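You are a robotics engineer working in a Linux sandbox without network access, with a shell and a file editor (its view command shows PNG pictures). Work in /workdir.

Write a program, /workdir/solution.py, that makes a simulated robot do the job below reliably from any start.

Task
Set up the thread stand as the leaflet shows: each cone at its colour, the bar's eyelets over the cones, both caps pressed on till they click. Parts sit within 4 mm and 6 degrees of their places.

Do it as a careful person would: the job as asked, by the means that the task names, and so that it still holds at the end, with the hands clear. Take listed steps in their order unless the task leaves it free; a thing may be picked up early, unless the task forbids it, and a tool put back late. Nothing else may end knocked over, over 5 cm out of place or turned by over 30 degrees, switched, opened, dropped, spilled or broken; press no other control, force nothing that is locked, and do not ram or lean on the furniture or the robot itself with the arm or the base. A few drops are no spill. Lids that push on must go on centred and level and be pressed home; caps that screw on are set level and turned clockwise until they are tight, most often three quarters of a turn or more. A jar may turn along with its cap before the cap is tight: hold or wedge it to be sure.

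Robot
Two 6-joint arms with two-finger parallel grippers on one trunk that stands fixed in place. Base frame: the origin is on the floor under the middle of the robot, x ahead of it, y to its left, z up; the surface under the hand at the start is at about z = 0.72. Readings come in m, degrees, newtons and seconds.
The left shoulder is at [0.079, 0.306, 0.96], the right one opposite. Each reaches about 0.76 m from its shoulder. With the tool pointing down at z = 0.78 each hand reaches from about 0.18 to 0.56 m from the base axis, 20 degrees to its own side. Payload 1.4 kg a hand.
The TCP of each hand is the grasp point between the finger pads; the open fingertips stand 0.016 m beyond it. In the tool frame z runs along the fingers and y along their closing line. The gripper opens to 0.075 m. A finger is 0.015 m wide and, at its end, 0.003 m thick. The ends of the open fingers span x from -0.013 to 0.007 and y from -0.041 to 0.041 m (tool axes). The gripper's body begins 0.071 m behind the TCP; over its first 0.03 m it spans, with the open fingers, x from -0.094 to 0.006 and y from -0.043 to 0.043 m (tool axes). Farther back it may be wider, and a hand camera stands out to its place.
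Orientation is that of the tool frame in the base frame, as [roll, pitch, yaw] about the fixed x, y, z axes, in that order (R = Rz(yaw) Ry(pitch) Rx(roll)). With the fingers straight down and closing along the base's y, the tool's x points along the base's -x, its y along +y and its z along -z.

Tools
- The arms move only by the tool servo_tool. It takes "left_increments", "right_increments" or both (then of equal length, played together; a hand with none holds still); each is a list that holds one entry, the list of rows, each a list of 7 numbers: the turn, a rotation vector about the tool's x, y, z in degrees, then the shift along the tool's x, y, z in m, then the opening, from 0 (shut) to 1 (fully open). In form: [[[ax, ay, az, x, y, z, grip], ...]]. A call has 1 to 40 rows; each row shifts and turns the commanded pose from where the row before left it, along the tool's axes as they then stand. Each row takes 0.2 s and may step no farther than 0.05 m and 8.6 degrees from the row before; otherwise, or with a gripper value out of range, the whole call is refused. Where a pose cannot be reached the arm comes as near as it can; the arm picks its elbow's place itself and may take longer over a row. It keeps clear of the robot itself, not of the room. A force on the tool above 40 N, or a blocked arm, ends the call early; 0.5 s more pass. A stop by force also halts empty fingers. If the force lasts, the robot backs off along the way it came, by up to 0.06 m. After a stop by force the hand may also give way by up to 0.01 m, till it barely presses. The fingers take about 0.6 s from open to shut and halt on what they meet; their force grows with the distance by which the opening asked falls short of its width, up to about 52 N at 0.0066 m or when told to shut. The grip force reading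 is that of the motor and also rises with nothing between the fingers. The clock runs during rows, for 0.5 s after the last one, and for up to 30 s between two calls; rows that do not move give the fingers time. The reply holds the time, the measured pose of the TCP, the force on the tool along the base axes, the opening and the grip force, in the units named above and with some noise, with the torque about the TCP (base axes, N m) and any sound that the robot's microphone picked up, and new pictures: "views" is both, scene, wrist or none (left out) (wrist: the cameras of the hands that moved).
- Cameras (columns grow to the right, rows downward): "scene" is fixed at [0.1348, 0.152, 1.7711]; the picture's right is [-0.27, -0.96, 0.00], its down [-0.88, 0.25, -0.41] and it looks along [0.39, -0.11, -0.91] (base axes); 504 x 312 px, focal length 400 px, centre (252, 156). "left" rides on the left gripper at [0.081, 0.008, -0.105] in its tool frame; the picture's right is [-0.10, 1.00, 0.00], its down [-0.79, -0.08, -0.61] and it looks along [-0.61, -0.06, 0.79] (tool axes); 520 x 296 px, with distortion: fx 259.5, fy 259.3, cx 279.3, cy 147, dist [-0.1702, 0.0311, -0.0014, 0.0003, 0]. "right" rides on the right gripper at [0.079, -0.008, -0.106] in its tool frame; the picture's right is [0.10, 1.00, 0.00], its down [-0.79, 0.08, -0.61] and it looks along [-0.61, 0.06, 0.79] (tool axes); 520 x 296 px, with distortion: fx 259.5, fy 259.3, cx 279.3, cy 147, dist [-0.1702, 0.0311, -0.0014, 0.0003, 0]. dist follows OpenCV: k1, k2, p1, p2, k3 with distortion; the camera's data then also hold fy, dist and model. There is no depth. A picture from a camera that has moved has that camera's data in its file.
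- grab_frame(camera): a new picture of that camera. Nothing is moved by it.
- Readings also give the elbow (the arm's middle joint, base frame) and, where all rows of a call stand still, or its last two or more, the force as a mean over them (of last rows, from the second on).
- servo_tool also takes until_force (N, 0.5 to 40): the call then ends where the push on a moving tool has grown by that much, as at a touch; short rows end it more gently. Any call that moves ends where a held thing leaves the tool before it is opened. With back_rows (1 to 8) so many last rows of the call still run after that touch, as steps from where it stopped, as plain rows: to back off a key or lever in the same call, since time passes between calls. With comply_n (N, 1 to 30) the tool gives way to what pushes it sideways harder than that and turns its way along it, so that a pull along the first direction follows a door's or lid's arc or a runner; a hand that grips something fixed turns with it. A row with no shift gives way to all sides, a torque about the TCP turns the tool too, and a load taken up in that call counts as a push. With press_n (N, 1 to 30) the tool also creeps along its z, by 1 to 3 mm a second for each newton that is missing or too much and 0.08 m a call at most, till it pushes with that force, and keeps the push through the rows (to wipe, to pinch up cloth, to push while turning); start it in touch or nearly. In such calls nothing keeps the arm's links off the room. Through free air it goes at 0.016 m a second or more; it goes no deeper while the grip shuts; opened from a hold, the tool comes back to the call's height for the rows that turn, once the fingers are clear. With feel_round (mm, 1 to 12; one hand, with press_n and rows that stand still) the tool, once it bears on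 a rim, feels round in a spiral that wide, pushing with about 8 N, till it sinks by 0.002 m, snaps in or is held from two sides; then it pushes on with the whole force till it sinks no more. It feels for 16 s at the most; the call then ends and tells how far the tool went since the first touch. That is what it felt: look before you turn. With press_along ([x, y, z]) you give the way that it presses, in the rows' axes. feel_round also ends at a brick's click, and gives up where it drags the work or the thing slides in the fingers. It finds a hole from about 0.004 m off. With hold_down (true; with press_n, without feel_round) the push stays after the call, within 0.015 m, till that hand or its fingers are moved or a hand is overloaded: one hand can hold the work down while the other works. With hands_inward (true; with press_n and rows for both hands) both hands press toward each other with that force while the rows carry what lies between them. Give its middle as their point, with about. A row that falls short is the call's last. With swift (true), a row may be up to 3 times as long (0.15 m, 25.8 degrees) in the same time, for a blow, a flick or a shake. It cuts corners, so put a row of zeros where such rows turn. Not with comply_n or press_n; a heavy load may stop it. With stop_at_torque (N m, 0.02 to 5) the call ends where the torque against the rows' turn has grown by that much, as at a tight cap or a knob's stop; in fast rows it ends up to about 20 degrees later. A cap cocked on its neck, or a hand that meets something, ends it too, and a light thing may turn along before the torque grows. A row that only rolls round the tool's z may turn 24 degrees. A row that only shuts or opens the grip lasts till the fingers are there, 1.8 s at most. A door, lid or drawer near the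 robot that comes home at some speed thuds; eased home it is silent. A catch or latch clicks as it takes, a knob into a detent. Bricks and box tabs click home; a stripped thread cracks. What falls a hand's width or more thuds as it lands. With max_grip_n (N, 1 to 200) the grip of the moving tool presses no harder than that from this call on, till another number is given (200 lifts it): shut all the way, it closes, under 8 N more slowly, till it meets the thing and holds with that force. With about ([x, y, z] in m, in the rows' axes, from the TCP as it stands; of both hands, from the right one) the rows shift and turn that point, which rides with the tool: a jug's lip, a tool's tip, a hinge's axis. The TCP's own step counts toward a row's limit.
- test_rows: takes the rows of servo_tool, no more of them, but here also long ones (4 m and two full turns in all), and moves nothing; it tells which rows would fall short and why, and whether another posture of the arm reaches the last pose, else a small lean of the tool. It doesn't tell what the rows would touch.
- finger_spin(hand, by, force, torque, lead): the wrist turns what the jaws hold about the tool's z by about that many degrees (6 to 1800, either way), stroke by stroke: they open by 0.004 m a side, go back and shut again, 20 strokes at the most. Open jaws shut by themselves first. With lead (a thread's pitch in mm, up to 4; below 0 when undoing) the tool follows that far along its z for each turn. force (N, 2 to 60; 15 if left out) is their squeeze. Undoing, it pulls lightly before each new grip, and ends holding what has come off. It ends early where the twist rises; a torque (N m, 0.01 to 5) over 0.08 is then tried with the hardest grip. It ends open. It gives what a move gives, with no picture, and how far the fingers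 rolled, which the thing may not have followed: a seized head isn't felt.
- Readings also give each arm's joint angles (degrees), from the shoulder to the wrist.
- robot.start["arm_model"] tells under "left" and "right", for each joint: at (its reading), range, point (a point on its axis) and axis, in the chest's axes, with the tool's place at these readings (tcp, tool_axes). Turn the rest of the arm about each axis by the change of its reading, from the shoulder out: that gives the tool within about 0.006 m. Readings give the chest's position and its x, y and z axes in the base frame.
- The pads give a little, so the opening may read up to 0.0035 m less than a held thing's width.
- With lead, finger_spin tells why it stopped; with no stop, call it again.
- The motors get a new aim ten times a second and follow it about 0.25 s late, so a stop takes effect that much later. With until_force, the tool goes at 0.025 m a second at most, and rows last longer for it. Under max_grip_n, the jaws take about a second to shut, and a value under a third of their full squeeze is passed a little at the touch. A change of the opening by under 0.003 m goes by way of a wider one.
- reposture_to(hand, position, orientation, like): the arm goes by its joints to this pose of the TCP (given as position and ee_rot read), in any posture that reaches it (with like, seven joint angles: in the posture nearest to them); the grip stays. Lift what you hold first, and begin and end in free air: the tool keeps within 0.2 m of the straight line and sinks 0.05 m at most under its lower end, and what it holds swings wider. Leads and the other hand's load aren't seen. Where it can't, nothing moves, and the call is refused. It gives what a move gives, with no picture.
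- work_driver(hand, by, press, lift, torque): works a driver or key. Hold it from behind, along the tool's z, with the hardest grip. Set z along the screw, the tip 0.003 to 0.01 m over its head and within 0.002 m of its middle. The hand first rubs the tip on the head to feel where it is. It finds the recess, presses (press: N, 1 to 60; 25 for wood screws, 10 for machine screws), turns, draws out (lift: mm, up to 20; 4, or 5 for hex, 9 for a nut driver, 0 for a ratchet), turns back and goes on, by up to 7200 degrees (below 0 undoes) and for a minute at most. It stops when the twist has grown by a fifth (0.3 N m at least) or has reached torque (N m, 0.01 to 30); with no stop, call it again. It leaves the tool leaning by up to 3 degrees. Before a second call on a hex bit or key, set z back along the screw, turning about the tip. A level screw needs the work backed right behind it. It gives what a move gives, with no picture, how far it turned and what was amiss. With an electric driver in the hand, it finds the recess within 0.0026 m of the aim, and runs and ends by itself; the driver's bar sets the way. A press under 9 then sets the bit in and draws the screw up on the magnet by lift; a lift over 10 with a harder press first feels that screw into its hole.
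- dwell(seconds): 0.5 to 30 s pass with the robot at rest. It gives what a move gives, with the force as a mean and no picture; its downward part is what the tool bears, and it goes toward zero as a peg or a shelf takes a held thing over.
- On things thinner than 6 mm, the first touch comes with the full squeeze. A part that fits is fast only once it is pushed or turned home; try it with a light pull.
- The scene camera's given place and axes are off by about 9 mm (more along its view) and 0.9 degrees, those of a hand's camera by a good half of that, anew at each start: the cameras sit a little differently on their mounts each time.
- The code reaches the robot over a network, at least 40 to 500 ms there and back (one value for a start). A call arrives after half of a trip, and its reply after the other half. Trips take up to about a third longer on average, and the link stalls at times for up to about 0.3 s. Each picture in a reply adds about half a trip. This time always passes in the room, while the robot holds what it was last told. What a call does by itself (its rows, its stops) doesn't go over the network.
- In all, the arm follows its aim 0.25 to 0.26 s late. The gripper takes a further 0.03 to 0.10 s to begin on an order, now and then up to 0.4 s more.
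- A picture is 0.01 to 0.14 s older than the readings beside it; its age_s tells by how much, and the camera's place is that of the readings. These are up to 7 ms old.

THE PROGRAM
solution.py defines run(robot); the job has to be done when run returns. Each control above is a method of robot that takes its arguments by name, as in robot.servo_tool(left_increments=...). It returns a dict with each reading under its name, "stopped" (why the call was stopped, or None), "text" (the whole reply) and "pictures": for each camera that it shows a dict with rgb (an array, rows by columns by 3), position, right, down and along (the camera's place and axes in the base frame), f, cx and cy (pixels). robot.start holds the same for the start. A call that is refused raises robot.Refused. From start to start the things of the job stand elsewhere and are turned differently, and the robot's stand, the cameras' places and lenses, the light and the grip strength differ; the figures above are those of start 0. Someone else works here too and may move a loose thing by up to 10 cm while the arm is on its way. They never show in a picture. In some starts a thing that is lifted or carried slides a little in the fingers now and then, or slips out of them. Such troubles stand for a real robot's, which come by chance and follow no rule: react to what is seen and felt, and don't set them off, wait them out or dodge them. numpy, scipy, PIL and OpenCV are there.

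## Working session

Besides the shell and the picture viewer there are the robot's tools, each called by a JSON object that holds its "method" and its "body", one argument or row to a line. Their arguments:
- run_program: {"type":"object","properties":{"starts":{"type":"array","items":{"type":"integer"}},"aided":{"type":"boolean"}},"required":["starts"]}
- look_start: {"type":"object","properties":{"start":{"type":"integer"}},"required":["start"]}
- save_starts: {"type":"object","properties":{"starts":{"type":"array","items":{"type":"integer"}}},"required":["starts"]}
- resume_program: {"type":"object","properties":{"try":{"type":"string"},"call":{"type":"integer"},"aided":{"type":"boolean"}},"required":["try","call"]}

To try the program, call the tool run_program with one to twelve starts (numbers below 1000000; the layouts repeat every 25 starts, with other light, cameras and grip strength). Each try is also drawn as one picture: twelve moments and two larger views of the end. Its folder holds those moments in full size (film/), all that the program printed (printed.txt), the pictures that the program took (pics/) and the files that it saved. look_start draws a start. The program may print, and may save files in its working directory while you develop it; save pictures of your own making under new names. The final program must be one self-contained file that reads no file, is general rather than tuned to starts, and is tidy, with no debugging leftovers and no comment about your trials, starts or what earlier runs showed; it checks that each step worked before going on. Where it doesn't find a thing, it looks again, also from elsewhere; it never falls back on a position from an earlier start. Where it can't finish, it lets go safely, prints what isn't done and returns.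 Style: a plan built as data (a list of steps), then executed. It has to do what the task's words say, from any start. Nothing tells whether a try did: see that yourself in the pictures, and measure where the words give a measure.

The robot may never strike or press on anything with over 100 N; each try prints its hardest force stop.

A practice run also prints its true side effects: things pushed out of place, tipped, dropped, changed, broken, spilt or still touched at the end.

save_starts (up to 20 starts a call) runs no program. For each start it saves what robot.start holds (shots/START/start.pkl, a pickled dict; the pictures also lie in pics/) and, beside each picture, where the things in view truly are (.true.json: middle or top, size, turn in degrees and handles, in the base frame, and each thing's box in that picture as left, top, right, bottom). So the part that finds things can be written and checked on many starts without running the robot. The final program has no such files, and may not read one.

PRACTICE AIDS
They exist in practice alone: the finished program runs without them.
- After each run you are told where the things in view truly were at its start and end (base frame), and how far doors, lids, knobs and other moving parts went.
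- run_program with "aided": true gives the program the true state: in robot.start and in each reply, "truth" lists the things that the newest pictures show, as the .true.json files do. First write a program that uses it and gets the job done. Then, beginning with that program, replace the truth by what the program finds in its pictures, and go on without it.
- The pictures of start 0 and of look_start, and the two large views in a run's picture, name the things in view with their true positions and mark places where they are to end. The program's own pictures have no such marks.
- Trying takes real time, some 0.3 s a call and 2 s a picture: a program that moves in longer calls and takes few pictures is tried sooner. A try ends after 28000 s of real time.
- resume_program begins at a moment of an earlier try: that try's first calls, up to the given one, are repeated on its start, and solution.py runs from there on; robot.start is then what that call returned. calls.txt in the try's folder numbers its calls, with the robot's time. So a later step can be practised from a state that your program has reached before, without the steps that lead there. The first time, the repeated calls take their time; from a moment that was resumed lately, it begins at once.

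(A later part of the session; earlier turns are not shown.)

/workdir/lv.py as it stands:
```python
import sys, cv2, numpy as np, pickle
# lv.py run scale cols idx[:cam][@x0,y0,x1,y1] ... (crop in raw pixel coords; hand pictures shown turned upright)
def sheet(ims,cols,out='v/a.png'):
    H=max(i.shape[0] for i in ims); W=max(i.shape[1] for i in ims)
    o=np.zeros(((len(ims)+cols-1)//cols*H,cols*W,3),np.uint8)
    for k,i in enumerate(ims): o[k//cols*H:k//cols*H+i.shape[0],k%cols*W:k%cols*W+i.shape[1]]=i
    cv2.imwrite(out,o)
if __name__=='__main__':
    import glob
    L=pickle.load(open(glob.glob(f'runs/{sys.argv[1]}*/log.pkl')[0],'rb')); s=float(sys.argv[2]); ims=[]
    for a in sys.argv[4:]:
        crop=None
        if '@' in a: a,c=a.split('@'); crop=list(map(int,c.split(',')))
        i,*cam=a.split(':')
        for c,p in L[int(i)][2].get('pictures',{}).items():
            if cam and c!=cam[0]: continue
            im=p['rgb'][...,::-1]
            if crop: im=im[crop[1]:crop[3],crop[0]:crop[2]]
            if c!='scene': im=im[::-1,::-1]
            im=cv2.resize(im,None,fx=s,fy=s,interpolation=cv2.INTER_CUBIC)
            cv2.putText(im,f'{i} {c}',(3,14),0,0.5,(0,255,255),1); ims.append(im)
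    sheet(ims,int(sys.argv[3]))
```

```bash
cd /workdir && cat src/f_move.py src/g_plan.py
```

```text
# ---------------------------------------------------------------- moving

STIFFNESS = np.array([80.0, 80, 80, 10, 10, 10])
WIDEST = 0.075
WEIGHTS = {**dict.fromkeys(CONES, 0.55), 'mast': 0.5, 'bar': 0.5}


class Mishap(Exception):
    """A step didn't go as planned."""


def eased(count):
    return (1 - np.cos(np.arange(1, count + 1) * np.pi / count)) / 2


def blended(a, b, shares):
    """Poses on the straight way from a to b."""
    return a @ from_twist(np.outer(shares, to_twist(inverse(a) @ b)))


def torques_for(q, point, force):
    """The joint torques for an upward force at a point of the tool frame."""
    frames = forward(q)
    push = force * frames[6, 2, :3]
    return jacobian(frames).T @ np.r_[push, np.cross(point, push)]


def sag(arm, q):
    """How far the weight of the held part bends the joints."""
    if arm.held is None:
        return 0
    return torques_for(q, apply(arm.held.local, arm.held.shape.middle), WEIGHTS.get(arm.held.kind, 0)) / STIFFNESS


class Mover:
    """Moves the arms by their joints, leading each joint by what its friction holds back."""

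    def __init__(self, robot, scene):
        self.robot, self.scene = robot, scene
        self.reply = robot.start
        self.unseen = None
        self.clicked = False

    def call(self, control, **arguments):
        self.unseen = None
        try:
            self.reply = control(**arguments)
        except self.robot.Refused as refusal:
            raise Mishap(str(refusal)) from refusal
        self.clicked |= any(sound in str(self.reply.get('heard')) for sound in ('snap', 'click'))
        return self.reply['stopped'] or ('a place is out of reach' if 'out of reach' in self.reply['text'] else None)

    def play(self, arm, commands, snap=False, **options):
        """Sends the joints through these commands, with a picture at the end if asked."""
        path = [arm.command]
        for command in commands:
            step = to_twist(inverse(forward(path[-1])[6]) @ forward(command)[6])
            count = int(max(norm(step[:3]) / 0.045, norm(step[3:]) / (7.5 * DEG))) + 1
            path += list(np.linspace(path[-1], command, count + 1)[1:])
        poses = forward(np.array(path))[:, 6]
        steps = [to_twist(step) for step in inverse(poses[:-1]) @ poses[1:]]
        rows = [[*map(float, step[3:] / DEG), *map(float, step[:3]), float(arm.grip)] for step in steps]
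        for first in range(0, len(rows), 40):
            options[arm.side + '_increments'] = [rows[first:first + 40]]
            options['views'] = 'wrist' if snap and first + 40 >= len(rows) else 'none'
            sent, stopped = path[first + 1:first + 41], self.call(self.robot.servo_tool, **options)
            arm.follow(self.reply, [] if stopped else sent)
            if stopped:
                arm.command, arm.adrift = arm.q.copy(), True
                raise Mishap(stopped)
            arm.command = sent[-1]
        self.unseen = arm if snap else None

    def anchor(self, arm):
        """Makes the pose that the arm has its commanded one, which isn't told at the start or after a stop."""
        if arm.adrift:
            self.play(arm, [arm.command])
            position, orientation, like = (self.reply[f'{arm.side}_{name}'] for name in ('position', 'ee_rot', 'joint angles'))
            with contextlib.suppress(Mishap):
                self.call(self.robot.reposture_to, hand=arm.side, position=position, orientation=orientation, like=like)
                arm.command, arm.adrift = arm.q.copy(), False
                arm.follow(self.reply)

    def look(self, arm, **interests):
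        """Takes in the picture that the last move ended with, or else a new one."""
        if self.unseen is not arm:
            self.play(arm, [arm.command], snap=True)
        self.unseen = None
        return self.scene.see(arm, self.reply['pictures'][arm.side], **interests)

    def set_grip(self, arm, opening, **options):
        arm.grip = float(np.clip(opening / WIDEST, 0, 1))
        self.play(arm, [arm.command] * 2, **options)

    def trace(self, arm, path, free, snap):
        """Follows a path of joint readings that begins where the arm is; in free air it learns the joints' lag."""
        lead, slack, last, commands = np.clip(arm.command - arm.q - sag(arm, arm.q), *(1.5 * arm.lead)), arm.slack, arm.q, []
        for q in path:
            lead = np.where(q > last, np.minimum(lead + 30 * (q - last), np.maximum(lead, arm.lead[1])),
                            np.maximum(lead + 30 * (q - last), np.minimum(lead, arm.lead[0])))
            slack, last = np.clip(slack + (q - last) / (0.04 * DEG), -1, 1), q
            commands.append(q + lead + sag(arm, q) + (slack - arm.slack) * PLAY)
        last_stretch = path[-1] - np.array([arm.q] + list(path))[-12:]
        self.play(arm, commands + commands[-1:] * (8 if path[-1][2] < STRETCHED else 1), snap)
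        if free and not arm.adrift:
            for side, way in enumerate((-1, 1)):
                steady = (np.diff(way * last_stretch, axis=0) < 1e-6).all(0) & (way * last_stretch[0] > 2 * DEG)
                arm.lead[side] += 0.15 * steady * np.clip(arm.command - arm.q - sag(arm, arm.q) - arm.lead[side], -DEG, DEG)

    def glide(self, arm, *goals, pace=6 * MM, free=False, snap=False):
        """Takes the fingers along straight lines through the goals."""
        poses, here = [], arm.pose
        for goal in goals:
            step = to_twist(inverse(here) @ goal)
            count = int(max(norm(step[:3]) / pace, norm(step[3:]) / (pace * 4))) + 3
            poses, here = poses + list(blended(here, goal, eased(count))), goal
        path, room = arm.joints_for(np.array(poses), arm.slack)
        if room.min() < -9 * DEG:
            raise Mishap('a place is out of reach')
        self.trace(arm, path, free, snap)

    def bear(self, arm, point, force, rows=5):
        """Presses straight down at a point with so many newtons; 0 takes the push off again."""
        torques = torques_for(arm.q, apply(inverse(arm.pose), point), -1)
        command = arm.q + force * torques / STIFFNESS + FRICTION * np.tanh(20 * torques) * (force > 0)
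        self.play(arm, list(np.linspace(arm.command, command, rows + 1)[1:]) + [command])

    def route(self, arm, goal, opening, ignore=()):
        """Joint readings to pass through on a way to the goal that keeps clear of everything."""
        load = None if arm.held is None else apply(arm.held.local, arm.held.shape.hull)
        ends = np.array([arm.q, goal])
        poses = arm.true_frames(ends)[:, 6]
        end_gaps = self.scene.clearance(arm, ends, opening, ignore, load)
        vias = []
        for end, pose in zip(ends, poses):
            inward = (place_of(arm.root) - place_of(pose)) * (1, 1, 0)
            moves = [up * UP + back * inward / norm(inward)
                     for up in (0, 0.03, 0.06, 0.1, 0.15) for back in (0, 0.05, 0.1, 0.17)]
            q, room = arm.joints_for(shift(moves[1:]) @ pose)
            vias.append([tuple(end)] + [tuple(via) for via in q[room > 0]])

        @functools.cache
        def tip(q):
            return place_of(arm.true_frames(np.array(q))[6])

        @functools.cache
        def spare(a, b):
            q = np.linspace(a, b, int(max(norm(tip(a) - tip(b)) / 0.012, np.abs(np.subtract(a, b)).max() / 0.08)) + 2)
            away = norm(place_of(arm.true_frames(q)[:, 6:]) - place_of(poses), axis=2)
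            need = np.minimum((end_gaps - MM + 0.25 * away).min(1), 0.016)
            return (self.scene.clearance(arm, q, opening, ignore, load) - need).min()

        ways = [(tuple(arm.q), a, b, tuple(goal)) for a in vias[0] for b in vias[1]]
        ways.sort(key=lambda way: sum(norm(tip(a) - tip(b)) + 0.02 for a, b in zip(way, way[1:]) if a != b))
        for allowance in (0, 5 * MM, 10 * MM):
            for way in ways:
                if all(spare(way[i], way[i + 1]) > -allowance for i in (0, 2, 1)):
                    return [np.array(b) for a, b in zip(way, way[1:]) if a != b]
        raise Mishap('there is no free way')

    def travel(self, arm, goal, opening=None, ignore=(), snap=True):
        """Goes to a pose round whatever is in the way."""
        self.anchor(arm)
        q, room = arm.joints_for(goal, arm.slack)
        if room < -6 * DEG:
            raise Mishap('a place is out of reach')
        if self.scene.base is None:
            way = [q]
        else:
            way = self.route(arm, q, max(arm.opening, opening or 0), ignore)
        if opening is not None:
            arm.grip = opening / WIDEST
        path = [arm.q]
        for via in way:
            step = to_twist(inverse(forward(path[-1])[6]) @ forward(via)[6])
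            count = int(max(norm(step[:3]) / 0.028, norm(step[3:]) / (4.7 * DEG))) + 3
            path += list(path[-1] + np.outer(eased(count), via - path[-1])) + [via]
        self.trace(arm, path[1:] or path, True, snap)



# ---------------------------------------------------------------- choosing how to hold a part

# In mm: the point of the part that is gripped, where that lies in the tool frame, the width there, and how much
# lower and higher the fingers may stand. A round part has no azimuth. A less sure grip has a cost.
Grip = namedtuple('Grip', 'point tool width leeway azimuth force cost roll', defaults=[0])
# A move takes a thing, whose frame is turned to the pose pick, either to its seat or to a spot on the table.
Move = namedtuple('Move', 'cost thing arm grip hold pick spot')

FINGERTIP = (1, 0, 11)
GRIPS = {
    'pad': [Grip((0, 0, 7.8), FINGERTIP, 51, (3, 0.9), None, 30, 0)],
    'holder': [Grip((0, 0, 17), (0, 0, 9), 27, (3.5, 2.5), None, 30, 0),
               Grip((0, 0, 23.5), (3, 0, 12), 25, (3.5, 1.5), None, 20, 0.6)],
    **{cone: [Grip((0, 0, 60), (-3, 0, 2), 40, (4, 4), None, 35, 0)] for cone in CONES},
    'mast': [Grip((0, 0, 148), (-2, 0, 4), 13.5, (4, 4), None, 200, 0),
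             Grip((0, 0, 128), (-2, 0, 4), 13.5, (4, 4), None, 200, 0.05),
             Grip((0, 0, 145), FINGERTIP, 13.5, (3, 1.5), None, 200, 0.4)],
    'bar': [Grip((0, 0, 8.5), FINGERTIP, 22, (3, 1.5), azimuth, 200, 0) for azimuth in (90, -90)]
    + [Grip((-31, y, 7.6), FINGERTIP, 3, (3, 1), 0, 200, 0.5) for y in (-37.5, 37.5)],
    'cap': [Grip((0, 0, 10), FINGERTIP, 19, (1.5, 1.5), None, 200, 0),
            Grip((0, 0, 7), FINGERTIP, 19, (1.5, 1.5), None, 200, 0.3)],
}
# Grips that reach farther, short of a part's middle or with a rolled hand; good only for drawing it over the table.
PINCHES = {
    'pad': [Grip((-short, 0, 7.8), FINGERTIP, 47, (3, 0.9), None, 10, short / 10) for short in (6, 11, 16)],
    'holder': [Grip((0, 0, 22), (1, 0, 12), 26, (3.5, 2), None, 10, roll / 50, roll * side)
               for roll in (25, 32, 39, 46) for side in (1, -1)],
}
TILTS = np.r_[-175:45:5, 45:70:2.5, 70:181:5] * DEG
SPINS = np.add.outer((0, 180), (0, 8, -8, 16, -16, 28, -28, 42, -42, 60, -60, 80, -80)).ravel() * DEG
NO_MOVE = Move(np.inf, *[None] * 6)
BACK_OFF = 0.05
FAIR_COST, RELAY_COST = 1.0, 0.4


def hold_for(grip, tilt):
    """The tool's pose in the part's frame."""
    facing = pointing((grip.azimuth or 0) * DEG, tilt) @ turn(Z, grip.roll * DEG)
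    return shift(np.array(grip.point) * MM) @ facing @ shift(-np.array(grip.tool) * MM)


def backed_off(tool, distance=BACK_OFF):
    """The pose from which the fingers come in."""
    way = UP - tool[..., :3, 2]
    return shift(distance * way / (norm(way, axis=-1, keepdims=True) + 1e-9)) @ tool


def gape(grip):
    """How wide the fingers open to take a part."""
    return min(WIDEST, (grip.width + 20) * MM)


@functools.cache
def hold_costs(kind, grip):
    """The cost of the grip at each tilt; endless where the part would meet the hand."""
    balls = hand_balls(round(gape(grip), 3))
    gaps = [(SHAPES[kind].distance(apply(hold, balls[:, :3])) - balls[:, 3]).min() for hold in hold_for(grip, TILTS)]
    costs = grip.cost + 0.3 * np.minimum(np.abs(TILTS - (50 if kind == 'mast' else 25) * DEG), 2)
    return np.where(np.array(gaps) > MM, costs, np.inf)


def rate_holds(scene, arm, grip, holds, poses, rise, ignore, opening, wanted=True):
    """For each pose of a part and each wanted hold: what it costs to have the hand there, and the part's best turn."""
    poses = poses[:, None]
    if grip.azimuth is None:
        ahead = np.where(lies(poses)[..., None], -UP, (place_of(poses) - place_of(arm.root)) * (1, 1, 0))
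        poses = poses @ turn(Z, bearing(np.einsum('...ji,...j->...i', poses[..., :3, :3], ahead)) + SPINS)
    tools, balls = poses[:, :, None] @ holds, hand_balls(round(opening, 3))
    askew = np.abs(tools[..., 2, 1] - holds[:, 2, 1])
    able = (tools[..., 2, 2] < 0.1) & (askew < 0.3) & wanted
    heights = tools[able][:, 2, :3] @ balls[:, :3].T + tools[able][:, 2, 3:]
    able[able] = over_table(heights[..., None] * UP, balls[:, 3]).min(1) > 0
    tools = tools[able]
    q, room = arm.joints_for(np.stack([tools, raised(tools, rise / 2), raised(tools, rise), backed_off(tools)], 1))
    room, gap = room.min(1), np.zeros(len(tools))
    if (room > 0).any():
        gap[room > 0] = scene.clearance(arm, q[room > 0].reshape(-1, 6), opening, ignore, alone=True).reshape(-1, 4).min(1)
    across = np.maximum(-np.sign(arm.root[1, 3]) * q[:, 0, 0] - 35 * DEG, 0)
    cost = (np.maximum(1 - gap / 0.012, 0) + 0.4 * np.maximum(1 - room / (15 * DEG), 0) + 5 * across ** 2
            + 0.25 * norm(q[:, 0, 4:], axis=1) * (grip.azimuth is None) + 3 * askew[able] + (gap < 1.5 * MM))
    for letdown in scene.letdowns:
        cost += 0.7 * np.exp(-(((tools - letdown)[:, :3] / (0.5, 0.5, 0.5, 0.03)) ** 2).sum((1, 2)))
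    costs = np.full(able.shape, np.inf)
    costs[able] = np.where(gap > 0.2 * MM, cost, np.inf)
    return costs.min(1), poses[np.arange(len(poses))[:, None], costs.argmin(1)]


def rate_seat(scene, arm, grip, holds, seat, entry, ignore=(), wanted=True):
    costs, poses = rate_holds(scene, arm, grip, holds, raised(seat, 8 * MM)[None], entry + 7 * MM, ignore,
                              (grip.width + 10) * MM, wanted)
    return costs[0], raised(poses[0], -8 * MM)


def lift_height(scene, thing):
    """How far a part has to rise to be clear of the table and of what it stands on or in."""
    points = apply(thing.pose, thing.shape.hull)
    for height in (0, 0.03, 0.05):
        lifted = points + height * UP
        if lifted[:, 2].min() > TABLE + 0.02 and scene.distance(lifted, [thing]).min() > 0.012:
            return height
    return 0.08


def resting_places(scene, kind, ignore):
    """Some roomy places on the table where a part of this kind can be put down, in each of its stances."""
    shape, chosen, dice = SHAPES[kind], [], np.random.default_rng(2)
    spots = shift(scene.free_spots(0.03, 0.035, 0.02 + min(shape.size, 0.026), ignore))
    for stance in STANCES[kind]:
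        if lean(stance) > 120 * DEG or (kind == 'mast' and not lies(stance)):
            continue
        yaws = np.arange(0, 360, 30 if kind in OBLONG or lies(stance) else 360) * DEG
        poses = (spots[:, None] @ turn(Z, yaws) @ stance).reshape(-1, 4, 4)
        hulls = apply(poses, shape.hull[::3])
        inside = apply(inverse(scene.base.pose), hulls)[..., :2]
        rim = np.minimum(inside - TABLE_TOP[0], TABLE_TOP[1] - inside).min((1, 2))
        room = np.minimum(scene.distance(hulls, ignore).min(1), rim + (0.03 if kind in OBLONG else 0))
        reach = np.min([norm((place_of(poses) - place_of(arm.root))[:, :2], axis=1) for arm in scene.arms], 0)
        order = np.argsort(-room + 0.2 * np.abs(reach - 0.38) + dice.uniform(0, 0.03, len(room)))
        chosen += list(poses[order[room[order] > 0.018][:16 if len(yaws) == 1 else 48]])
    return np.reshape(chosen, (-1, 4, 4))


def best_move(scene, things, seat, entry, relayed):
    """The first move of the cheapest way that brings one of the things to the seat; if relayed, also by way of the table."""
    kind, gone = things[0].kind, things if len(things) == 1 else []
    spots = resting_places(scene, kind, gone) if relayed else np.zeros((0, 4, 4))
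    ways = [(arm, grip, hold_for(grip, TILTS)) for arm in scene.arms for grip in GRIPS[kind]]
    holding = np.array([hold_costs(kind, grip) for _, grip, _ in ways])
    seatable = np.isfinite(holding) & [apply(holds, FINGER * MM)[..., 2].min(1) > -0.5 * MM for _, _, holds in ways]
    to_seat = holding + [rate_seat(scene, *way, seat, entry, gone, wanted)[0] for way, wanted in zip(ways, seatable)]
    at_spots, turned = map(np.array, zip(*[rate_holds(scene, *way, spots, 0.03, gone, gape(way[1]), np.isfinite(costs))
                                           for way, costs in zip(ways, holding)]))
    onward = to_seat
    for _ in range(2):
        from_spots = (at_spots + onward[:, None]).min((0, 2)) + RELAY_COST
        by_spots = holding[:, None] + at_spots + from_spots[:, None]
        onward = np.minimum(to_seat, by_spots.min(1, initial=np.inf))
    best = NO_MOVE
    for thing, (i, (arm, grip, holds)) in itertools.product(things, enumerate(ways)):
        costs, picks = rate_holds(scene, arm, grip, holds, thing.pose[None], lift_height(scene, thing), [thing], gape(grip),
                                  np.isfinite(onward[i]))
        costs = costs[0] + onward[i] + 0.5 * (thing.sightings < 2) + thing.misses + 0.5 * thing.tries
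        k = costs.argmin()
        if costs[k] < best.cost:
            spot = turned[i, by_spots[i, :, k].argmin(), k] if onward[i, k] < to_seat[i, k] else None
            best = Move(costs[k], thing, arm, grip, holds[k], picks[0, k], spot)
    return best


def best_pull(scene, things):
    """The cheapest move that draws one of the things nearer, for when none can be taken where it is."""
    best = NO_MOVE
    for thing, arm in itertools.product(things, scene.arms):
        inward = bearing(place_of(arm.root) - thing.middle) + np.arange(-45, 46, 15) * DEG
        pulls = np.multiply.outer(np.arange(1, 9) * 5 * MM, turn(Z, inward)[:, :3, X])
        free = np.cumprod(scene.distance(apply(shift(pulls) @ thing.pose, thing.shape.hull), [thing]).min(2) > 0.01, 0)
        gains = free * (pulls @ turn(Z, inward.mean())[:3, X])
        for grip in PINCHES.get(thing.kind, ()) if gains.any() else ():
            holds = hold_for(grip, TILTS)
            (costs,), (picks,) = rate_holds(scene, arm, grip, holds, thing.pose[None], 0, [thing], gape(grip))
            costs = costs + hold_costs(thing.kind, grip)
            k = costs.argmin()
            if costs[k] < best.cost:
                best = Move(costs[k], thing, arm, grip, holds[k], picks[k], shift(pulls.reshape(-1, 3)[gains.argmax()]) @ picks[k])
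    return best


def viewpoint(scene, arm, points, worth):
    """The pose from which the arm's camera sees the points best; worth rates a view's azimuth, dip and distance."""
    target = points.mean(0)
    swerve, dip, distance = (a.ravel() for a in np.meshgrid(
        np.arange(-90, 91, 10) * DEG, np.arange(15, 86, 10) * DEG, (0.18, 0.22, 0.27, 0.33, 0.4, 0.48)))
    azimuth = bearing(target - place_of(arm.root)) + swerve
    eyes = target - distance[:, None] * pointing(azimuth, np.pi / 2 - dip)[:, :3, 2]
    tools = shift(eyes) @ pointing(azimuth, 70 * DEG - dip) @ shift(-place_of(arm.camera.local))
    q, room = arm.joints_for(tools)
    values = worth(azimuth, dip, distance) * (1 - 0.1 * np.abs(swerve)) * (room > 6 * DEG)
    best, best_value = None, 0
    for i in np.argsort(-values):
        if values[i] <= best_value:
            break
        if scene.clearance(arm, q[i:i + 1], WIDEST)[0] > 0.017:
            value = values[i] * scene.in_sight(arm, eyes[i], points).mean()
            if value > best_value:
                best, best_value = tools[i], value
    return best
```

```bash
cd /workdir && head -c 29000 src/h_job.py
```

```text
# ---------------------------------------------------------------- the job

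# A step brings a part to its seat. Heights in mm, over what carries the part: of the seat, and of the tip or rim
# that the part has to pass. It is aimed to within so many mm.
Step = namedtuple('Step', 'part index height tip within')

PLAN = [
    [Step('pad', i, PLATE, SPINDLE_TOP, 1.8) for i in range(4)],
    [Step('holder', i, PLATE + PAD, SPINDLE_TOP, 1.5) for i in range(4)],
    [Step('cone', i, PLATE + PAD, SPINDLE_TOP, 3.0) for i in (3, 2, 1, 0)],
    [Step('mast', i, PLATE, SOCKET_TOP, 1.0) for i in (0, 1)],
    [Step('bar', 0, SHOULDER, MAST_TOP, 1.8)],
    [Step('cap', i, SHOULDER + BAR, MAST_TOP, 1.4) for i in (0, 1)],
]

# Where the hands go to look round: x, y, z, azimuth and tilt.
VIEWS = {
    'right': [(0.36, -0.13, 0.97, 30, 0), (0.40, -0.04, 0.93, 25, 5), (0.46, -0.30, 0.92, 0, 10),
              (0.33, -0.33, 0.94, -25, 0), (0.33, -0.29, 0.97, 0, -5)],
    'left': [(0.36, 0.15, 0.99, -25, 0), (0.42, 0.15, 0.98, 25, 25), (0.42, 0.30, 0.99, 5, 20),
             (0.30, 0.33, 0.98, 20, 5), (0.31, 0.29, 1.02, 0, 0)],
}
MORE_VIEWS = {
    'right': [(0.52, -0.36, 0.90, -12, 25), (0.52, -0.28, 0.90, 8, 25), (0.40, -0.37, 0.90, 12, 0),
              (0.27, -0.2, 0.92, 0, -10), (0.30, -0.02, 0.95, 15, -10)],
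    'left': [(0.48, 0.33, 0.98, -10, 20), (0.27, 0.2, 0.98, 0, -10), (0.38, 0.36, 0.98, -20, 0)],
}
HOVER = 5 * MM
PRESSES = (8, 12, 16, 20, 25)
ASIDES = [np.zeros(3)] * 3 + [(1 + 0.25 * i) * MM * turn(Z, 2.4 * i)[:3, X] for i in range(7)]
SLIDES = ((2.5, 4), (7, 12), (16, 30))
MOST_MOVES = 24


class Stuck(Exception):
    """The job can't be finished."""


def view_pose(view):
    return shift(view[:3]) @ pointing(view[3] * DEG, view[4] * DEG)


def entry(step):
    return (step.tip - step.height) * MM


def play_in_hand(grip, mm, degrees):
    """A doubt about a part's pose, given along and about the grip's own level axes."""
    carry = adjoint(shift(np.array(grip.point) * MM) @ turn(Z, (grip.azimuth or 0) * DEG))
    return carry @ spread(mm, degrees * np.array([1, 1, grip.azimuth is not None])) @ carry.T


def gripping(arm, grip):
    return max(grip.width - 7, 0.15 * grip.width) < arm.opening / MM < grip.width + 5


class Job:
    def __init__(self, robot):
        self.scene = Scene(robot.start)
        self.mover = Mover(robot, self.scene)
        self.seated = {}
        self.sought = set()
        self.origin = None
        self.trim = np.zeros(3)

    def say(self, *words):
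        pass

    def checkpoint(self):
        pass

    # -------- looking round

    def park(self, arm):
        if norm(place_of(arm.pose) - place_of(arm.rest[6])) > 0.08:
            self.mover.travel(arm, arm.rest[6], snap=False)

    def tour(self, views, enough=lambda: False, hunt=()):
        for arm in self.scene.arms:
            for view in views[arm.side]:
                if enough():
                    return
                with contextlib.suppress(Mishap):
                    self.park(self.scene.other(arm))
                    self.mover.travel(arm, view_pose(view), WIDEST)
                    self.mover.look(arm, hunt=hunt)
                    self.say('view', view, self.scene.lacking())

    def survey(self):
        self.tour(VIEWS, hunt=WANTED)
        self.tour(MORE_VIEWS, lambda: not self.scene.lacking(), WANTED)
        if self.scene.base is None:
            raise Stuck('the stand is not in sight')

    def look_at(self, points, side, distance, **interests):
        """Looks at the points from about so far, and from about so many degrees aside of the nearer arm."""
        for arm in sorted(self.scene.arms, key=lambda arm: norm(place_of(arm.root) - points.mean(0))):
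            facing = bearing(points.mean(0) - place_of(arm.root)) + side * DEG
            with contextlib.suppress(Mishap):
                self.park(self.scene.other(arm))
                pose = viewpoint(self.scene, arm, points, lambda azimuth, dip, away:
                                 np.cos(dip - 55 * DEG) * (1.5 + np.cos(azimuth - facing)) / (abs(away - distance) + 0.25))
                if pose is not None:
                    self.mover.travel(arm, pose, WIDEST)
                    self.say('look at', points.mean(0), arm.side, side, place_of(arm.camera.pose))
                    return self.mover.look(arm, **interests)
        return {}

    def seek(self, kind):
        """Looks for a missing part: round the place where it was last, then everywhere."""
        scene, lead = self.scene, self.scene.leads.pop(kind, None)

        def found():
            for thing in scene.loose(kind):
                if thing.sightings < 2 and kind in scene.astray:
                    self.study(thing)
            return kind not in scene.lacking()

        self.say('seek', kind, lead)
        for side, distance in ((0, 0.3), (60, 0.25), (-60, 0.25)) if lead is not None else ():
            if not found():
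                self.look_at(circle((*lead[:2], TABLE + 0.02), 0.05), side, distance)
        for views in (VIEWS, MORE_VIEWS):
            self.tour(views, found)
        self.say('found', found(), [(t.middle, lean(t.pose) / DEG, t.sightings) for t in scene.loose(kind)])
        scene.leads.pop(kind, None)

    def study(self, thing):
        """Finds a part anew from close by, which tells better how it lies, and looks from another side too."""
        points = apply(thing.pose, thing.shape.probes[0][1])
        self.scene.remove(thing)
        for side in (-30, 40):
            self.look_at(points, side, 0.15 + thing.shape.size)
        for other in self.scene.loose(thing.kind):
            other.sightings += norm(other.middle - thing.middle) < 0.03

    # -------- seats

    def kind_for(self, step):
        return self.scene.label_cones()[step.index] if step.part == 'cone' else step.part

    def carrier(self, step):
        """The thing that the part rides on, and the part's pose on it."""
        masts = [self.seated.get(('mast', i)) for i in range(2)]
        if step.part == 'cap':
            return masts[step.index], shift(step.height * MM * UP)
        if step.part == 'bar':
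            a, b = (apply(inverse(self.scene.base.pose) @ mast.pose, step.tip * MM * UP) for mast in masts)
            return self.scene.base, shift((a + b) / 2 - entry(step) * UP) @ turn(Z, bearing(a - b) - np.pi / 2)
        x, y = (SOCKET_X, SOCKETS[step.index]) if step.part == 'mast' else (0, SPINDLES[step.index])
        return self.scene.base, shift(np.array([x, y, step.height]) * MM)

    def seat(self, step):
        carrier, local = self.carrier(step)
        return carrier.pose @ local

    def offsets(self, step, thing):
        """Where the part's openings are, from the tips that they have to meet."""
        holes = np.array([(0, y, 0) for y in (SOCKETS if step.part == 'bar' else (0,))]) * MM
        return apply(thing.pose, holes) - apply(self.seat(step), holes + entry(step) * UP)

    def sits(self, step, thing):
        off = self.offsets(step, thing) + entry(step) * UP
        return norm(off, axis=1).max() < 3.5 * MM and lean(thing.pose) < 5 * DEG

    def tool_for(self, arm, step, offset):
        """The tool's pose that holds the part upright, at this offset from the tips."""
        seat, thing = self.seat(step), arm.held
        goal = shift(apply(seat, entry(step) * UP) + offset)
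        return goal @ turn(Z, heading(seat if step.part == 'bar' else thing.pose)) @ inverse(thing.local)

    # -------- taking and leaving

    def sight(self, arm, thing):
        """Looks at a part that is about to be taken; it may have been moved meanwhile."""
        shifts = [on_table(thing.shape, thing.pose, mm) for mm in (4, 12)]
        verdict = self.mover.look(arm, focus=thing, shifts=shifts).get(thing)
        if verdict is False:
            self.scene.lose(thing)
            self.mover.look(arm)
        if thing not in self.scene.things:
            raise Mishap(f'the {thing.kind} is not where it was')

    def reach_for(self, move):
        """Brings the open fingers round the part."""
        arm, thing, grip = move.arm, move.thing, move.grip
        self.park(self.scene.other(arm))
        over = backed_off(thing.pose @ move.hold)
        top = apply(thing.pose, thing.shape.hull)[:, 2].max()
        higher = raised(over, np.clip(top + 0.035 - place_of(over)[2], 0, 0.03))
        self.mover.travel(arm, higher if arm.joints_for(higher)[1] > 0 and thing.kind != 'mast' else over, gape(grip))
        self.sight(arm, thing)
        trim = np.zeros(3)
        for attempt in range(6):
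            goal = shift(trim) @ thing.pose @ move.hold
            way = [backed_off(goal, 0.015), goal] if attempt else [goal]
            q, room = arm.joints_for(blended(arm.pose, thing.pose @ move.hold, np.linspace(0.2, 1, 5)))
            if room.min() < -6 * DEG or self.scene.clearance(arm, q, gape(grip), [thing]).min() < -4 * MM:
                raise Mishap(f'the way to the {thing.kind} is not free')
            self.mover.glide(arm, *way, free=thing.kind != 'pad', snap=True)
            self.sight(arm, thing)
            off = place_of(arm.pose) - place_of(thing.pose @ move.hold)
            self.say('grasp off', off / MM, 'strain %.1f' % (norm(arm.strain) / DEG))
            if norm(off[:2]) < (2.8 + 0.3 * attempt) * MM and -grip.leeway[0] < off[2] / MM < grip.leeway[1] + 0.2 * attempt:
                return
            if norm(arm.strain) > 1.5 * DEG:
                break
            trim = np.clip(trim - 0.6 * off, -8 * MM, 8 * MM)
        if norm(off) > 6 * MM:
            raise Mishap(f'the fingers did not get round the {thing.kind}')

    def pick(self, move):
        arm, thing, grip, belief = move.arm, move.thing, move.grip, self.scene.belief
        belief.spin(thing, heading(inverse(thing.pose) @ move.pick))
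        thing.tries += 1
        self.scene.letdowns.append(thing.pose @ move.hold)
        self.reach_for(move)
        self.mover.set_grip(arm, 0, max_grip_n=grip.force)
        self.say('opening', arm.opening / MM)
        if not gripping(arm, grip):
            belief.loosen(thing, on_table(thing.shape, thing.pose, 4))
            raise Mishap(f'the fingers missed the {thing.kind}')
        self.origin = thing.pose
        self.centre(arm, thing, grip)
        belief.attach(thing, arm)
        belief.loosen(thing, play_in_hand(grip, 0.3, 0.6))
        arm.held, arm.hold = thing, grip

    def centre(self, arm, thing, grip):
        """The closing fingers have drawn the part to their middle."""
        belief = self.scene.belief
        point = np.array(grip.point) * MM
        turns = np.array([2, 0.3, 2]) if lies(thing.pose) or grip.azimuth is not None else np.array([1, 0.3, 2])
        belief.loosen(thing, play_in_hand(grip, np.array([0.6, 3, 0.1]), turns))
        local = inverse(arm.pose) @ thing.pose
        across = local[1, :3]
        slope = np.r_[across, np.cross(point, across)]
        belief.absorb(arm, thing, shift((0, -apply(local, point)[1], 0)) @ local, np.outer(slope, slope) / (0.5 * MM) ** 2)

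    def lift(self, arm):
        height = lift_height(self.scene, arm.held)
        if height:
            self.mover.glide(arm, raised(arm.pose, height))
        if not gripping(arm, arm.hold):
            raise Mishap(f'the {arm.held.kind} has slipped')

    def check_hold(self, arm):
        """Looks at the part in the hand, which may have slid or dropped out."""
        thing = arm.held
        slight, *slides = [play_in_hand(arm.hold, mm * np.array([0.8, 0.1, 1]), degrees * np.array([0.2, 1, 0.2]))
                           for mm, degrees in ((0.15, 0.2), *SLIDES)]
        self.scene.belief.loosen(thing, slight)
        before = thing.local
        verdict = self.mover.look(arm, focus=thing, shifts=slides).get(thing)
        self.say('held', verdict, to_twist(inverse(before) @ thing.local) * UNITS)
        if verdict is False or not gripping(arm, arm.hold):
            raise Mishap(f'the {thing.kind} has slipped')

    def let_go(self, arm, parent):
        self.scene.belief.attach(arm.held, parent)
        arm.held = None
        self.mover.set_grip(arm, arm.opening + 0.012)
        self.mover.glide(arm, backed_off(arm.pose, 0.035), snap=True)

    def lower(self, arm, goal):
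        """Takes the held part down to a pose, or as far as it goes."""
        thing = arm.held
        for _ in range(3):
            before = thing.middle[2]
            self.mover.glide(arm, goal @ inverse(thing.local))
            left = thing.middle[2] - apply(goal, thing.shape.middle)[2]
            self.say('lower', (place_of(thing.pose) - place_of(goal)) / MM)
            if left < 3 * MM or before - thing.middle[2] < 0.5 * MM:
                return

    def put_down(self, arm, spot, check=True):
        """Sets the held part down."""
        thing = arm.held
        if arm.hold in PINCHES.get(thing.kind, ()):
            self.mover.glide(arm, raised(spot, 2 * MM) @ inverse(thing.local), pace=3 * MM)
        else:
            self.lift(arm)
            self.mover.travel(arm, raised(spot, 0.04 if thing.kind == 'mast' else 0.025) @ inverse(thing.local))
            if check:
                self.check_hold(arm)
            self.lower(arm, raised(spot, -MM))
        self.let_go(arm, None)
        pose = shift((thing.middle - apply(spot, thing.shape.middle)) * (1, 1, 0)) @ spot
        self.scene.belief.reset(thing, None, pose, on_table(thing.shape, pose, 2.5))
        thing.tries = 0
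        self.sight(arm, thing)

    # -------- fitting a part

    def post_watch(self, arm, step):
        """Sends the other hand to where its camera sees the held part's lower end from the side."""
        other, mouth = self.scene.other(arm), apply(self.seat(step), entry(step) * UP)
        points = np.concatenate([circle(mouth + height * UP, 0.015) for height in (-0.012, 0.002)])
        facing = heading(arm.held.pose)
        pose = viewpoint(self.scene, other, points, lambda azimuth, dip, away:
                         (0.3 + np.abs(np.sin(azimuth - facing))) * np.sqrt(np.cos(dip)) / (away + 0.1))
        if pose is not None:
            with contextlib.suppress(Mishap):
                self.mover.travel(other, pose, WIDEST)
                self.say('watch', place_of(pose), norm(place_of(other.camera.pose) - mouth), self.offsets(step, arm.held)[0] / MM)
                self.mover.look(other)
                self.say('watched', self.offsets(step, arm.held)[0] / MM)
                return other
        return None

    def aim(self, arm, step, aside, watch):
        """Holds the part just over the tips, and aside of them as told."""
        for attempt in range(5):
            goal = self.tool_for(arm, step, aside + self.trim + HOVER * UP)
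            low = self.offsets(step, arm.held)[:, 2].min() < HOVER + 6 * MM
            self.mover.glide(arm, *[raised(goal, 10 * MM)] * int(low), goal, pace=4 * MM, free=True)
            if watch:
                self.mover.look(watch)
            off = self.offsets(step, arm.held) - aside - HOVER * UP
            self.trim = np.clip(self.trim - 0.5 * off.mean(0), -8 * MM, 8 * MM)
            self.say('aim', off[0] / MM, '%.1f deg' % (lean(arm.held.pose) / DEG))
            if norm(off[:, :2], axis=1).max() < (step.within + 0.2 * attempt) * MM and off[:, 2].max() < 4 * MM:
                return

    def engage(self, arm, step, aside):
        """Goes down over the tips, and pushes more where they have begun to enter. True if the part has gone on."""
        depth = reach = min(10 * MM, entry(step))
        for push in range(3):
            self.mover.glide(arm, self.tool_for(arm, step, aside + self.trim - depth * UP), pace=2.5 * MM, snap=True)
            self.check_hold(arm)
            off = self.offsets(step, arm.held)
            sunk, beside = -off[:, 2].max(), norm(off[:, :2], axis=1).max()
            self.say('engage', off[0] / MM)
            if self.mover.clicked or sunk > 0.55 * reach:
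                return self.mover.clicked or beside < 7 * MM
            if sunk > 2 * MM and beside < 3.5 * MM:
                depth += 4 * MM
            elif push or beside > 5 * MM:
                break
        return False

    def press(self, arm, forces, home):
        """Presses the held part down, harder each time, till it is home."""
        if not home():
            for force in forces:
                self.mover.bear(arm, place_of(arm.held.pose), force)
                self.say('press', force, place_of(arm.held.pose) / MM, self.mover.reply[arm.side + '_wrist_force'])
                if home():
                    break
            self.mover.bear(arm, place_of(arm.held.pose), 0)

    def thread_on(self, arm, step):
        """Carries the held part over its seat, and takes it down onto it."""
        thing, watch = arm.held, None
        self.lift(arm)
        (cost,), (put,) = rate_seat(self.scene, arm, arm.hold, inverse(thing.local)[None], self.seat(step), entry(step))
        if not np.isfinite(cost):
            raise Mishap(f'the {thing.kind} lies badly in the hand')
        self.mover.travel(arm, raised(put, entry(step) + 0.018) @ inverse(thing.local))
        self.check_hold(arm)
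        self.trim = np.zeros(3)
        for attempt, aside in enumerate(ASIDES):
            if attempt == 2:
                watch = self.post_watch(arm, step)
            self.aim(arm, step, aside, watch)
            if self.engage(arm, step, aside):
                break
        else:
            raise Mishap(f'the {thing.kind} does not go on')
        if not self.mover.clicked:
            self.lower(arm, self.tool_for(arm, step, -(entry(step) + MM) * UP) @ thing.local)

        def over_seat():
            return self.offsets(step, thing)[:, 2].max() + entry(step)

        if step.part == 'cap':
            self.press(arm, PRESSES, lambda: self.mover.clicked)
        else:
            self.press(arm, PRESSES[:2], lambda: over_seat() < 7 * MM)
        if not self.mover.clicked and (step.part == 'cap' or over_seat() > 12 * MM):
            raise Mishap(f'the {thing.kind} does not go home')

    def fit(self, arm, step):
        """Seats the held part, lets go and looks whether it sits."""
        thing, scene = arm.held, self.scene
        carrier, local = self.carrier(step)
        scene.nooks[thing.kind] = [(carrier, local)]
        for tries_left in (2, 1, 0):
            try:
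                self.thread_on(arm, step)
                break
            except Mishap as mishap:
                self.say('mishap in fit:', mishap)
                if self.mover.clicked:
                    break
                if not tries_left or not gripping(arm, arm.hold):
                    raise
        self.let_go(arm, carrier)
        local = local if step.part == 'bar' else local @ turn(Z, heading(thing.local))
        scene.belief.reset(thing, carrier, local, spread(np.array([0.5, 0.5, 2]), np.array([0.7, 0.7, 0.3 * (step.part == 'bar')])))
        if self.mover.clicked:
            self.accept(step, thing)
        interests = dict(focus=thing, shifts=[spread(np.array([1, 1, 10]), np.array([2, 2, 0]))])
        verdict = self.mover.look(arm, **interests).get(thing)
        for side in (40, -40):
            if not verdict and thing in scene.loose():
                verdict = self.look_at(apply(thing.pose, thing.shape.probes[0][1]), side, 0.2, **interests).get(thing)
        self.say('seated', verdict, to_twist(inverse(local) @ thing.local) * UNITS)

    def accept(self, step, thing):
        thing.seat, self.seated[step.part, step.index] = step, thing
        self.scene.nooks.pop(thing.kind, None)
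        self.mover.clicked = False

    # -------- the plan

    def free_hands(self):
        """After a mishap: a part that is still held goes back to where it was, and the hands open and draw back."""
        for arm in self.scene.arms:
            with contextlib.suppress(Mishap):
                if arm.held is not None and gripping(arm, arm.hold):
                    self.put_down(arm, self.origin, check=False)
            if arm.held is not None:
                self.scene.astray.add(arm.held.kind)
                self.scene.lose(arm.held)
                arm.held = None
            with contextlib.suppress(Mishap):
                if arm.grip == 0:
                    self.mover.set_grip(arm, arm.opening + 0.012)
                    self.mover.glide(arm, backed_off(arm.pose, 0.035), snap=True)
                    self.mover.look(arm)

    def open_steps(self, stage):
        """The steps of the stage that aren't done; a cap is done only by its click."""
        for step in stage:
            for thing in self.scene.loose(self.kind_for(step)):
                if (step.part, step.index) not in self.seated and step.part != 'cap' and self.sits(step, thing):
                    self.accept(step, thing)
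        return [step for step in stage if (step.part, step.index) not in self.seated]

    def choose(self, steps):
        """The first step for which there is a fair move, else the one with the cheapest."""
        options = []
        for relayed, step in itertools.product((False, True), steps):
            things = self.scene.loose(self.kind_for(step))
            if things:
                options.append((best_move(self.scene, things, self.seat(step), entry(step), relayed), step))
                if options[-1][0].cost < FAIR_COST + relayed:
                    break
        move, step = min(options, key=lambda option: option[0].cost, default=(NO_MOVE, None))
        return (best_pull(self.scene, self.scene.loose(steps[0].part)) if move is NO_MOVE else move), step

    def advance(self, steps):
        """Makes one move toward one of the steps, or looks for a part that is missing."""
        scene = self.scene
        missed = [kind for kind in scene.lacking() if kind in scene.leads]
        if missed:
            return self.seek(missed[0])
        move, step = self.choose(steps)
        if move is NO_MOVE:
            kind = self.kind_for(steps[0])
            if kind in self.sought:
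                raise Stuck(f'no {kind} is in sight and in reach')
            self.sought.add(kind)
            scene.astray.add(kind)
            for thing in scene.loose(kind):
                scene.lose(thing)
            return self.seek(kind)
        self.say('==', step[:2], 'direct' if move.spot is None else ('relay', place_of(move.spot), lean(move.spot) / DEG), move.arm.side, move.grip.point, 'cost %.2f' % move.cost, 'tilt %.0f' % (np.arccos(-move.hold[2, 2]) / DEG), place_of(move.thing.pose), 'lean %.0f' % (lean(move.thing.pose) / DEG))
        self.pick(move)
        self.sought.clear()
        self.mover.clicked = False
        if move.spot is None:
            self.fit(move.arm, step)
        else:
            self.put_down(move.arm, move.spot)
        scene.letdowns.pop()

    def do_stage(self, stage):
        for _ in range(MOST_MOVES):
            steps = self.open_steps(stage)
            if not steps:
                return
            self.checkpoint()
            try:
                self.advance(steps)
            except Mishap as mishap:
                self.say('MISHAP', mishap)
                self.free_hands()
        if self.open_steps(stage):
            raise Stuck(f'the {stage[0].part} step failed again and again')

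    def work(self):
        try:
            if self.scene.base is None:
                self.survey()
            for stage in PLAN:
                self.do_stage(stage)
        except Stuck as reason:
            undone = [f'{step.part} {step.index + 1}' for stage in PLAN for step in stage if step[:2] not in self.seated]
            print(f'Stopped, as {reason}. Not done: {", ".join(undone)}.')
        for arm in self.scene.arms:
            with contextlib.suppress(Mishap):
                self.park(arm)


UNITS = np.array([1e3] * 3 + [1 / DEG] * 3)


def run(robot):
    Job(robot).work()
```

```bash
cd /workdir && tail -c +29001 src/h_job.py; cat harness.py; cat x2.py; cat ck.py; cat syn.py
```

```text
# ======== development harness (not part of the final program)
import pickle, os, sys, time, traceback, glob
np.set_printoptions(suppress=True, linewidth=170, precision=2)
class _Log:
    def __init__(s, robot): s.r = robot; s.start = robot.start; s.Refused = robot.Refused; s.log = [('start', {}, robot.start)]
    def __getattr__(s, n):
        f = getattr(s.r, n)
        def g(**k):
            try: r = f(**k)
            except s.Refused as e: _say(None, 'REFUSED', n, e); raise
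            s.log.append((n, k, r))
            if r.get('stopped'): _say(None, 'STOPPED', r['stopped'])
            for l in r['text'].split('\n'):
                if any(w in l.lower() for w in ('sound', 'click', 'thud', 'heard', 'fell short', 'microphone')): _say(None, 'TEXT', l)
            return r
        return g
class _P(pickle.Pickler):
    def persistent_id(s, o):
        if isinstance(o, _Log): return 'robot'
        if isinstance(o, type) and o.__name__ in globals() and globals()[o.__name__] is o: return 'class ' + o.__name__
class _U(pickle.Unpickler):
    def persistent_load(s, i): return _G['robot'] if i == 'robot' else globals()[i[6:]]
_G = dict(base=0, views=[], notes=[])
def _n(): return _G['base'] + len(_G['robot'].log) - 1
def _say(self, *w): print(_n(), *w, file=_G['out'], flush=True)
def _checkpoint(self):
    os.makedirs('ck', exist_ok=True); r = self.mover.reply; self.mover.reply = {k: v for k, v in r.items() if k != 'pictures'}
    with open('ck/%d.pkl' % _n(), 'wb') as f: _P(f).dump(self)
    _say(None, 'CHECKPOINT t=%.0f real=%.0f' % (r['time'], time.time() - _G['t0']))
_see = Scene.see
def _see2(self, arm, data, *a, **k):
    _G['notes'] = []; v = _see(self, arm, data, *a, **k)
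    _G['views'].append(dict(n=_n(), side=arm.side, data=data, camera=arm.camera.pose.copy(), mount=arm.camera.local.copy(), opening=arm.opening, notes=_G['notes'],
        things=[(t.kind, t.pose.copy(), v.get(t), isinstance(t.parent, Arm), t.seat is not None) for t in self.things]))
    bad = [n for n in _G['notes'] if n[3] >= 0 and n[5] in [id(t) for t, x in v.items() if x is False]]
    if bad: _say(None, '   misses', [n[:5] for n in bad])
    return v
Scene.see = _see2; Job.say = _say; Job.checkpoint = _checkpoint
Scene.note = lambda s, t, f, b, sh: _G['notes'].append((t.kind, round(float(f.score), 2), f.count, round(float(b), 1), round(sh, 2), id(t)))
def _patch(job):
    S = job.scene
    for t in [t for t in S.things if t.kind == 'trunk']: S.remove(t)
    if not hasattr(S, 'leaflet'):
        S.leaflet = [t for t in S.things if t.kind == 'leaflet'][0]; S.leaflet_votes = -100 * np.abs(place_of(LEAFLET_PLACES)[:, Y]); S.leaflet.local = LEAFLET_PLACES[50]
    for a in job.scene.arms:
        if not hasattr(a, 'rest'): a.rest = a.true_frames(REST * (np.sign(a.root[1, 3]), 1, 1, 1, 1, 1))
def run(robot):
    robot = _G['robot'] = _Log(robot); _G['out'] = open('out.txt', 'w'); _G['t0'] = time.time()
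    try:
        if RESUME:
            _G['base'] = RESUME[1]; job = _U(open('/workdir/runs/%s/ck/%d.pkl' % RESUME, 'rb')).load()
            _patch(job)
        else: job = Job(robot)
        job.work()
    except BaseException as e:
        traceback.print_exc(file=_G['out']); print('ENDED BY', repr(e)[:200])
    finally:
        pickle.dump([(n, k, {a: b for a, b in r.items() if a != 'pictures' or i == 0}) for i, (n, k, r) in enumerate(robot.log)], open('log.pkl', 'wb'))
        pickle.dump(_G['views'], open('views.pkl', 'wb')); _say(None, 'END real=%.0f' % (time.time() - _G['t0'])); _G['out'].close()

# forced drops (experiment)
_start=int(os.getcwd().split('start')[-1])
DROPS={1:{'pad':0.85,'holder':0.5,'cone':0.45,'mast':0.4,'bar':0.6,'cap':0.4},
       4:{'pad':0.4,'holder':0.9,'cone':0.9,'mast':0.9,'bar':0.9,'cap':0.7}}.get(_start,{})
_travel=Mover.travel; _trace=Mover.trace
def _travel2(self,arm,*a,**k):
    _G['drop']=arm.held is not None and DROPS.pop(arm.held.kind.split()[-1],None)
    try: _travel(self,arm,*a,**k)
    finally: _G['drop']=None
def _trace2(self,arm,path,free,snap):
    share=_G.pop('drop',None)
    if not share: return _trace(self,arm,path,free,snap)
    P=place_of(forward(np.array(path))[:,6]); d=np.r_[0,np.cumsum(norm(np.diff(P,axis=0),axis=1))]; k=max(2,int(np.searchsorted(d,share*d[-1])))
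    _trace(self,arm,path[:k],False,False); arm.grip=min(1,(arm.opening+0.012)/WIDEST); _trace(self,arm,path[k:k+2],False,False); self.set_grip(arm,0)
    _say(None,'FORCED DROP',arm.held.kind,place_of(arm.held.pose)); arm.command,arm.adrift=arm.command,True
    raise Mishap('the held thing left the tool')
Mover.travel=_travel2; Mover.trace=_trace2
exec(open("/workdir/dev.py").read())
class _U(pickle.Unpickler):
    def persistent_load(s, i): return None if i == 'robot' else globals()[i[6:]]
def ck(run,n):
    J=_U(open(glob.glob(f'/workdir/runs/{run}*/ck/{n}.pkl')[0],'rb')).load(); S=J.scene
    for t in [t for t in S.things if t.kind=='trunk']: S.remove(t)
    if not hasattr(S,'leaflet'): S.leaflet=[t for t in S.things if t.kind=='leaflet'][0]; S.leaflet_votes=-100*np.abs(place_of(LEAFLET_PLACES)[:,Y]); S.leaflet.local=LEAFLET_PLACES[50]
    return J
exec(open("/workdir/t12.py").read().split("if __name__")[0])
BASES=pickle.load(open('/workdir/bases.pkl','rb'))
LEAF={9:12,16:16}
def synth(s,seed=0):
    d=pickle.load(open(f'/workdir/shots/{s}/start.pkl','rb')); ff=Scene.find_fingers; Scene.find_fingers=lambda *a:None
    J=Job(type('R',(),{'start':d})); Scene.find_fingers=ff; S=J.scene; rng=np.random.default_rng(seed*100+s); th={}
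    for a in S.arms:
        if seed: a.errors[:6]=rng.normal(0,2*DEG,6)
        a.q=REST*(np.sign(a.root[1,3]),1,1,1,1,1); a.refresh()
    for f in glob.glob(f'/workdir/shots/{s}/pics/*.true.json'):
        for t in json.load(open(f))['things']: th[(t['name'],tuple(t['centre']))]=t
    z=spread(0,0); S.base=S.add('base',None,shift((*BASES[s][:2],TABLE)),z)
    S.leaflet=S.add('leaflet',S.base,LEAFLET_PLACES[50+LEAF.get(s,0)],z); S.add('walls',S.base,np.eye(4),z); S.threads=np.eye(4)
    cones=list(CONES); masts=[]
    for (n,c),t in th.items():
        P=shift((*c[:2],TABLE)); k={'cone pad':'pad','cone holder':'holder','mast cap':'cap'}.get(n)
        if n=='thread cone': k=cones.pop(0)
        if n=='guide bar': k='bar'; P=P@turn(Z,(t['yaw']+90)*DEG)@shift((0.0255,0,0))
        if n=='mast': masts.append(np.array(c[:2]))
        if k: S.add(k,None,P,z).sightings=5
    if len(masts)==2:
        r=S.add('rack',None,shift((*(masts[0]+masts[1])/2,TABLE))@turn(Z,bearing(masts[0]-masts[1])-np.pi/2),z)
        for seat in RACK_SEATS: S.add('mast',r,shift(np.array(seat)*MM),z).sightings=5
    return J
def plan_brief(J,limit=0.8):
    S=J.scene; out=[]
    for stage in PLAN:
        n=0
        while steps:=[s for s in stage if (s.part,s.index) not in J.seated]:
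            n+=1; have=[s for s in steps if S.loose(J.kind_for(s))]
            m,step=J.choose(have) if have else (None,steps[0])
            if m is None or m.thing is None or n>9:
                if have: out.append(f'FAIL {step.part} {[apply(inverse(S.base.pose),place_of(t.pose))[:2]/MM for t in S.loose(J.kind_for(step))]}')
                direct=True; t=(S.loose(J.kind_for(step)) or [S.add(J.kind_for(step),None,np.eye(4),spread(0,0))])[0]
            else:
                direct=m.spot is None; t=m.thing
                if m.cost>limit or not direct: out.append(f"{step.part}{step.index}{'' if direct else 'R'} c{m.cost:.2f}"+(f" g{GRIPS[t.kind].index(m.grip)}" if m.grip in GRIPS[t.kind] else ' drag'))
            if direct: t.parent,t.local=J.carrier(step); t.seat=step; J.seated[step.part,step.index]=t
            else: t.parent,t.local=None,m.spot
    return '; '.join(out)
if __name__=='__main__':
    for s in (map(int,sys.argv[2:]) if sys.argv[2:] else range(25)):
        J=synth(s,int(sys.argv[1])); print(s,J.scene.lacking(),plan_brief(J),flush=True)
```

```bash
cd /workdir && nproc && cat dev.py | head -30 && cat ov.py && (time (seq 0 24 | xargs -P 4 -n 1 python syn.py 0 2>&1 | sort -n)) 2>&1 | cut -c1-260
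```

```text
2
import glob,pickle,json,sys,os,time
for _f in sorted(glob.glob('/workdir/src/[a-y]_*.py')): exec(compile(open(_f).read(),_f,'exec'))
np.set_printoptions(suppress=True,linewidth=170,precision=2)
from lv import sheet
U=np.array([1e3]*3+[1/DEG]*3)
def load(run): return pickle.load(open(glob.glob(f'/workdir/runs/{run}*/log.pkl')[0],'rb'))
def draw(pic,items,s=2,crop=None,text=''):
    im=cv2.resize(pic.rgb.astype(np.uint8)[...,::-1],None,fx=s,fy=s,interpolation=cv2.INTER_CUBIC)
    for shape,T,*o in items:
        col=o[1] if len(o)>1 else (0,255,0)
        for u in pic.outline(shape,T,o[0] if o else ())[1]: cv2.circle(im,tuple(np.round(((u+.5)*s-.5)*8).astype(int)),6,col,-1,cv2.LINE_AA,3)
    if crop is not None:
        x0,y0,x1,y1=[int(max(0,c*s)) for c in crop]; im=im[y0:y1,x0:x1]
    im=np.ascontiguousarray(im[::-1,::-1]); cv2.putText(im,text,(3,14),0,0.5,(0,255,255),1); return im
# ov.py RUN scale cols n[@x0,y0,x1,y1] ... : pictures with the believed outlines (green ok, red miss, blue unknown)
exec(open("/workdir/dev.py").read())
def views(run): return pickle.load(open(glob.glob(f'/workdir/runs/{run}*/views.pkl')[0],'rb'))
def vpic(v):
    p=Picture(v['data']); p.mask_gripper(inverse(v['mount']),v['opening']); back=inverse(v['camera'])
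    T=[(SHAPES[k],back@P,1.5*MM) for k,P,*_ in v['things'] if k!='trunk']
    return p,[(k,T[i][1],[t for j,t in enumerate(T) if j!=i],ok,held,seat) for i,(k,P,ok,held,seat) in enumerate([t for t in v['things'] if t[0]!='trunk']) if k not in FIXTURES]
if __name__=='__main__':
    V=views(sys.argv[1]); ims=[]
    for a in sys.argv[4:]:
        n,*c=a.split('@'); v=[v for v in V if v['n']<=int(n)][-1]; p,I=vpic(v); crop=None
        if c: x0,y0,x1,y1=map(int,c[0].split(',')); crop=(520-x1,296-y1,520-x0,296-y0)
        ims.append(draw(p,[(SHAPES[k],T,bl,{True:(0,255,0),False:(0,0,255),None:(255,128,0)}[ok]) for k,T,bl,ok,*_ in I],float(sys.argv[2]),crop,f"{v['n']} {v['side']}"))
    sheet(ims,int(sys.argv[3]))
Still running in the background as job /tmp/bash_jobs.1000/0ce324fc7f6c (pid 4527).
```

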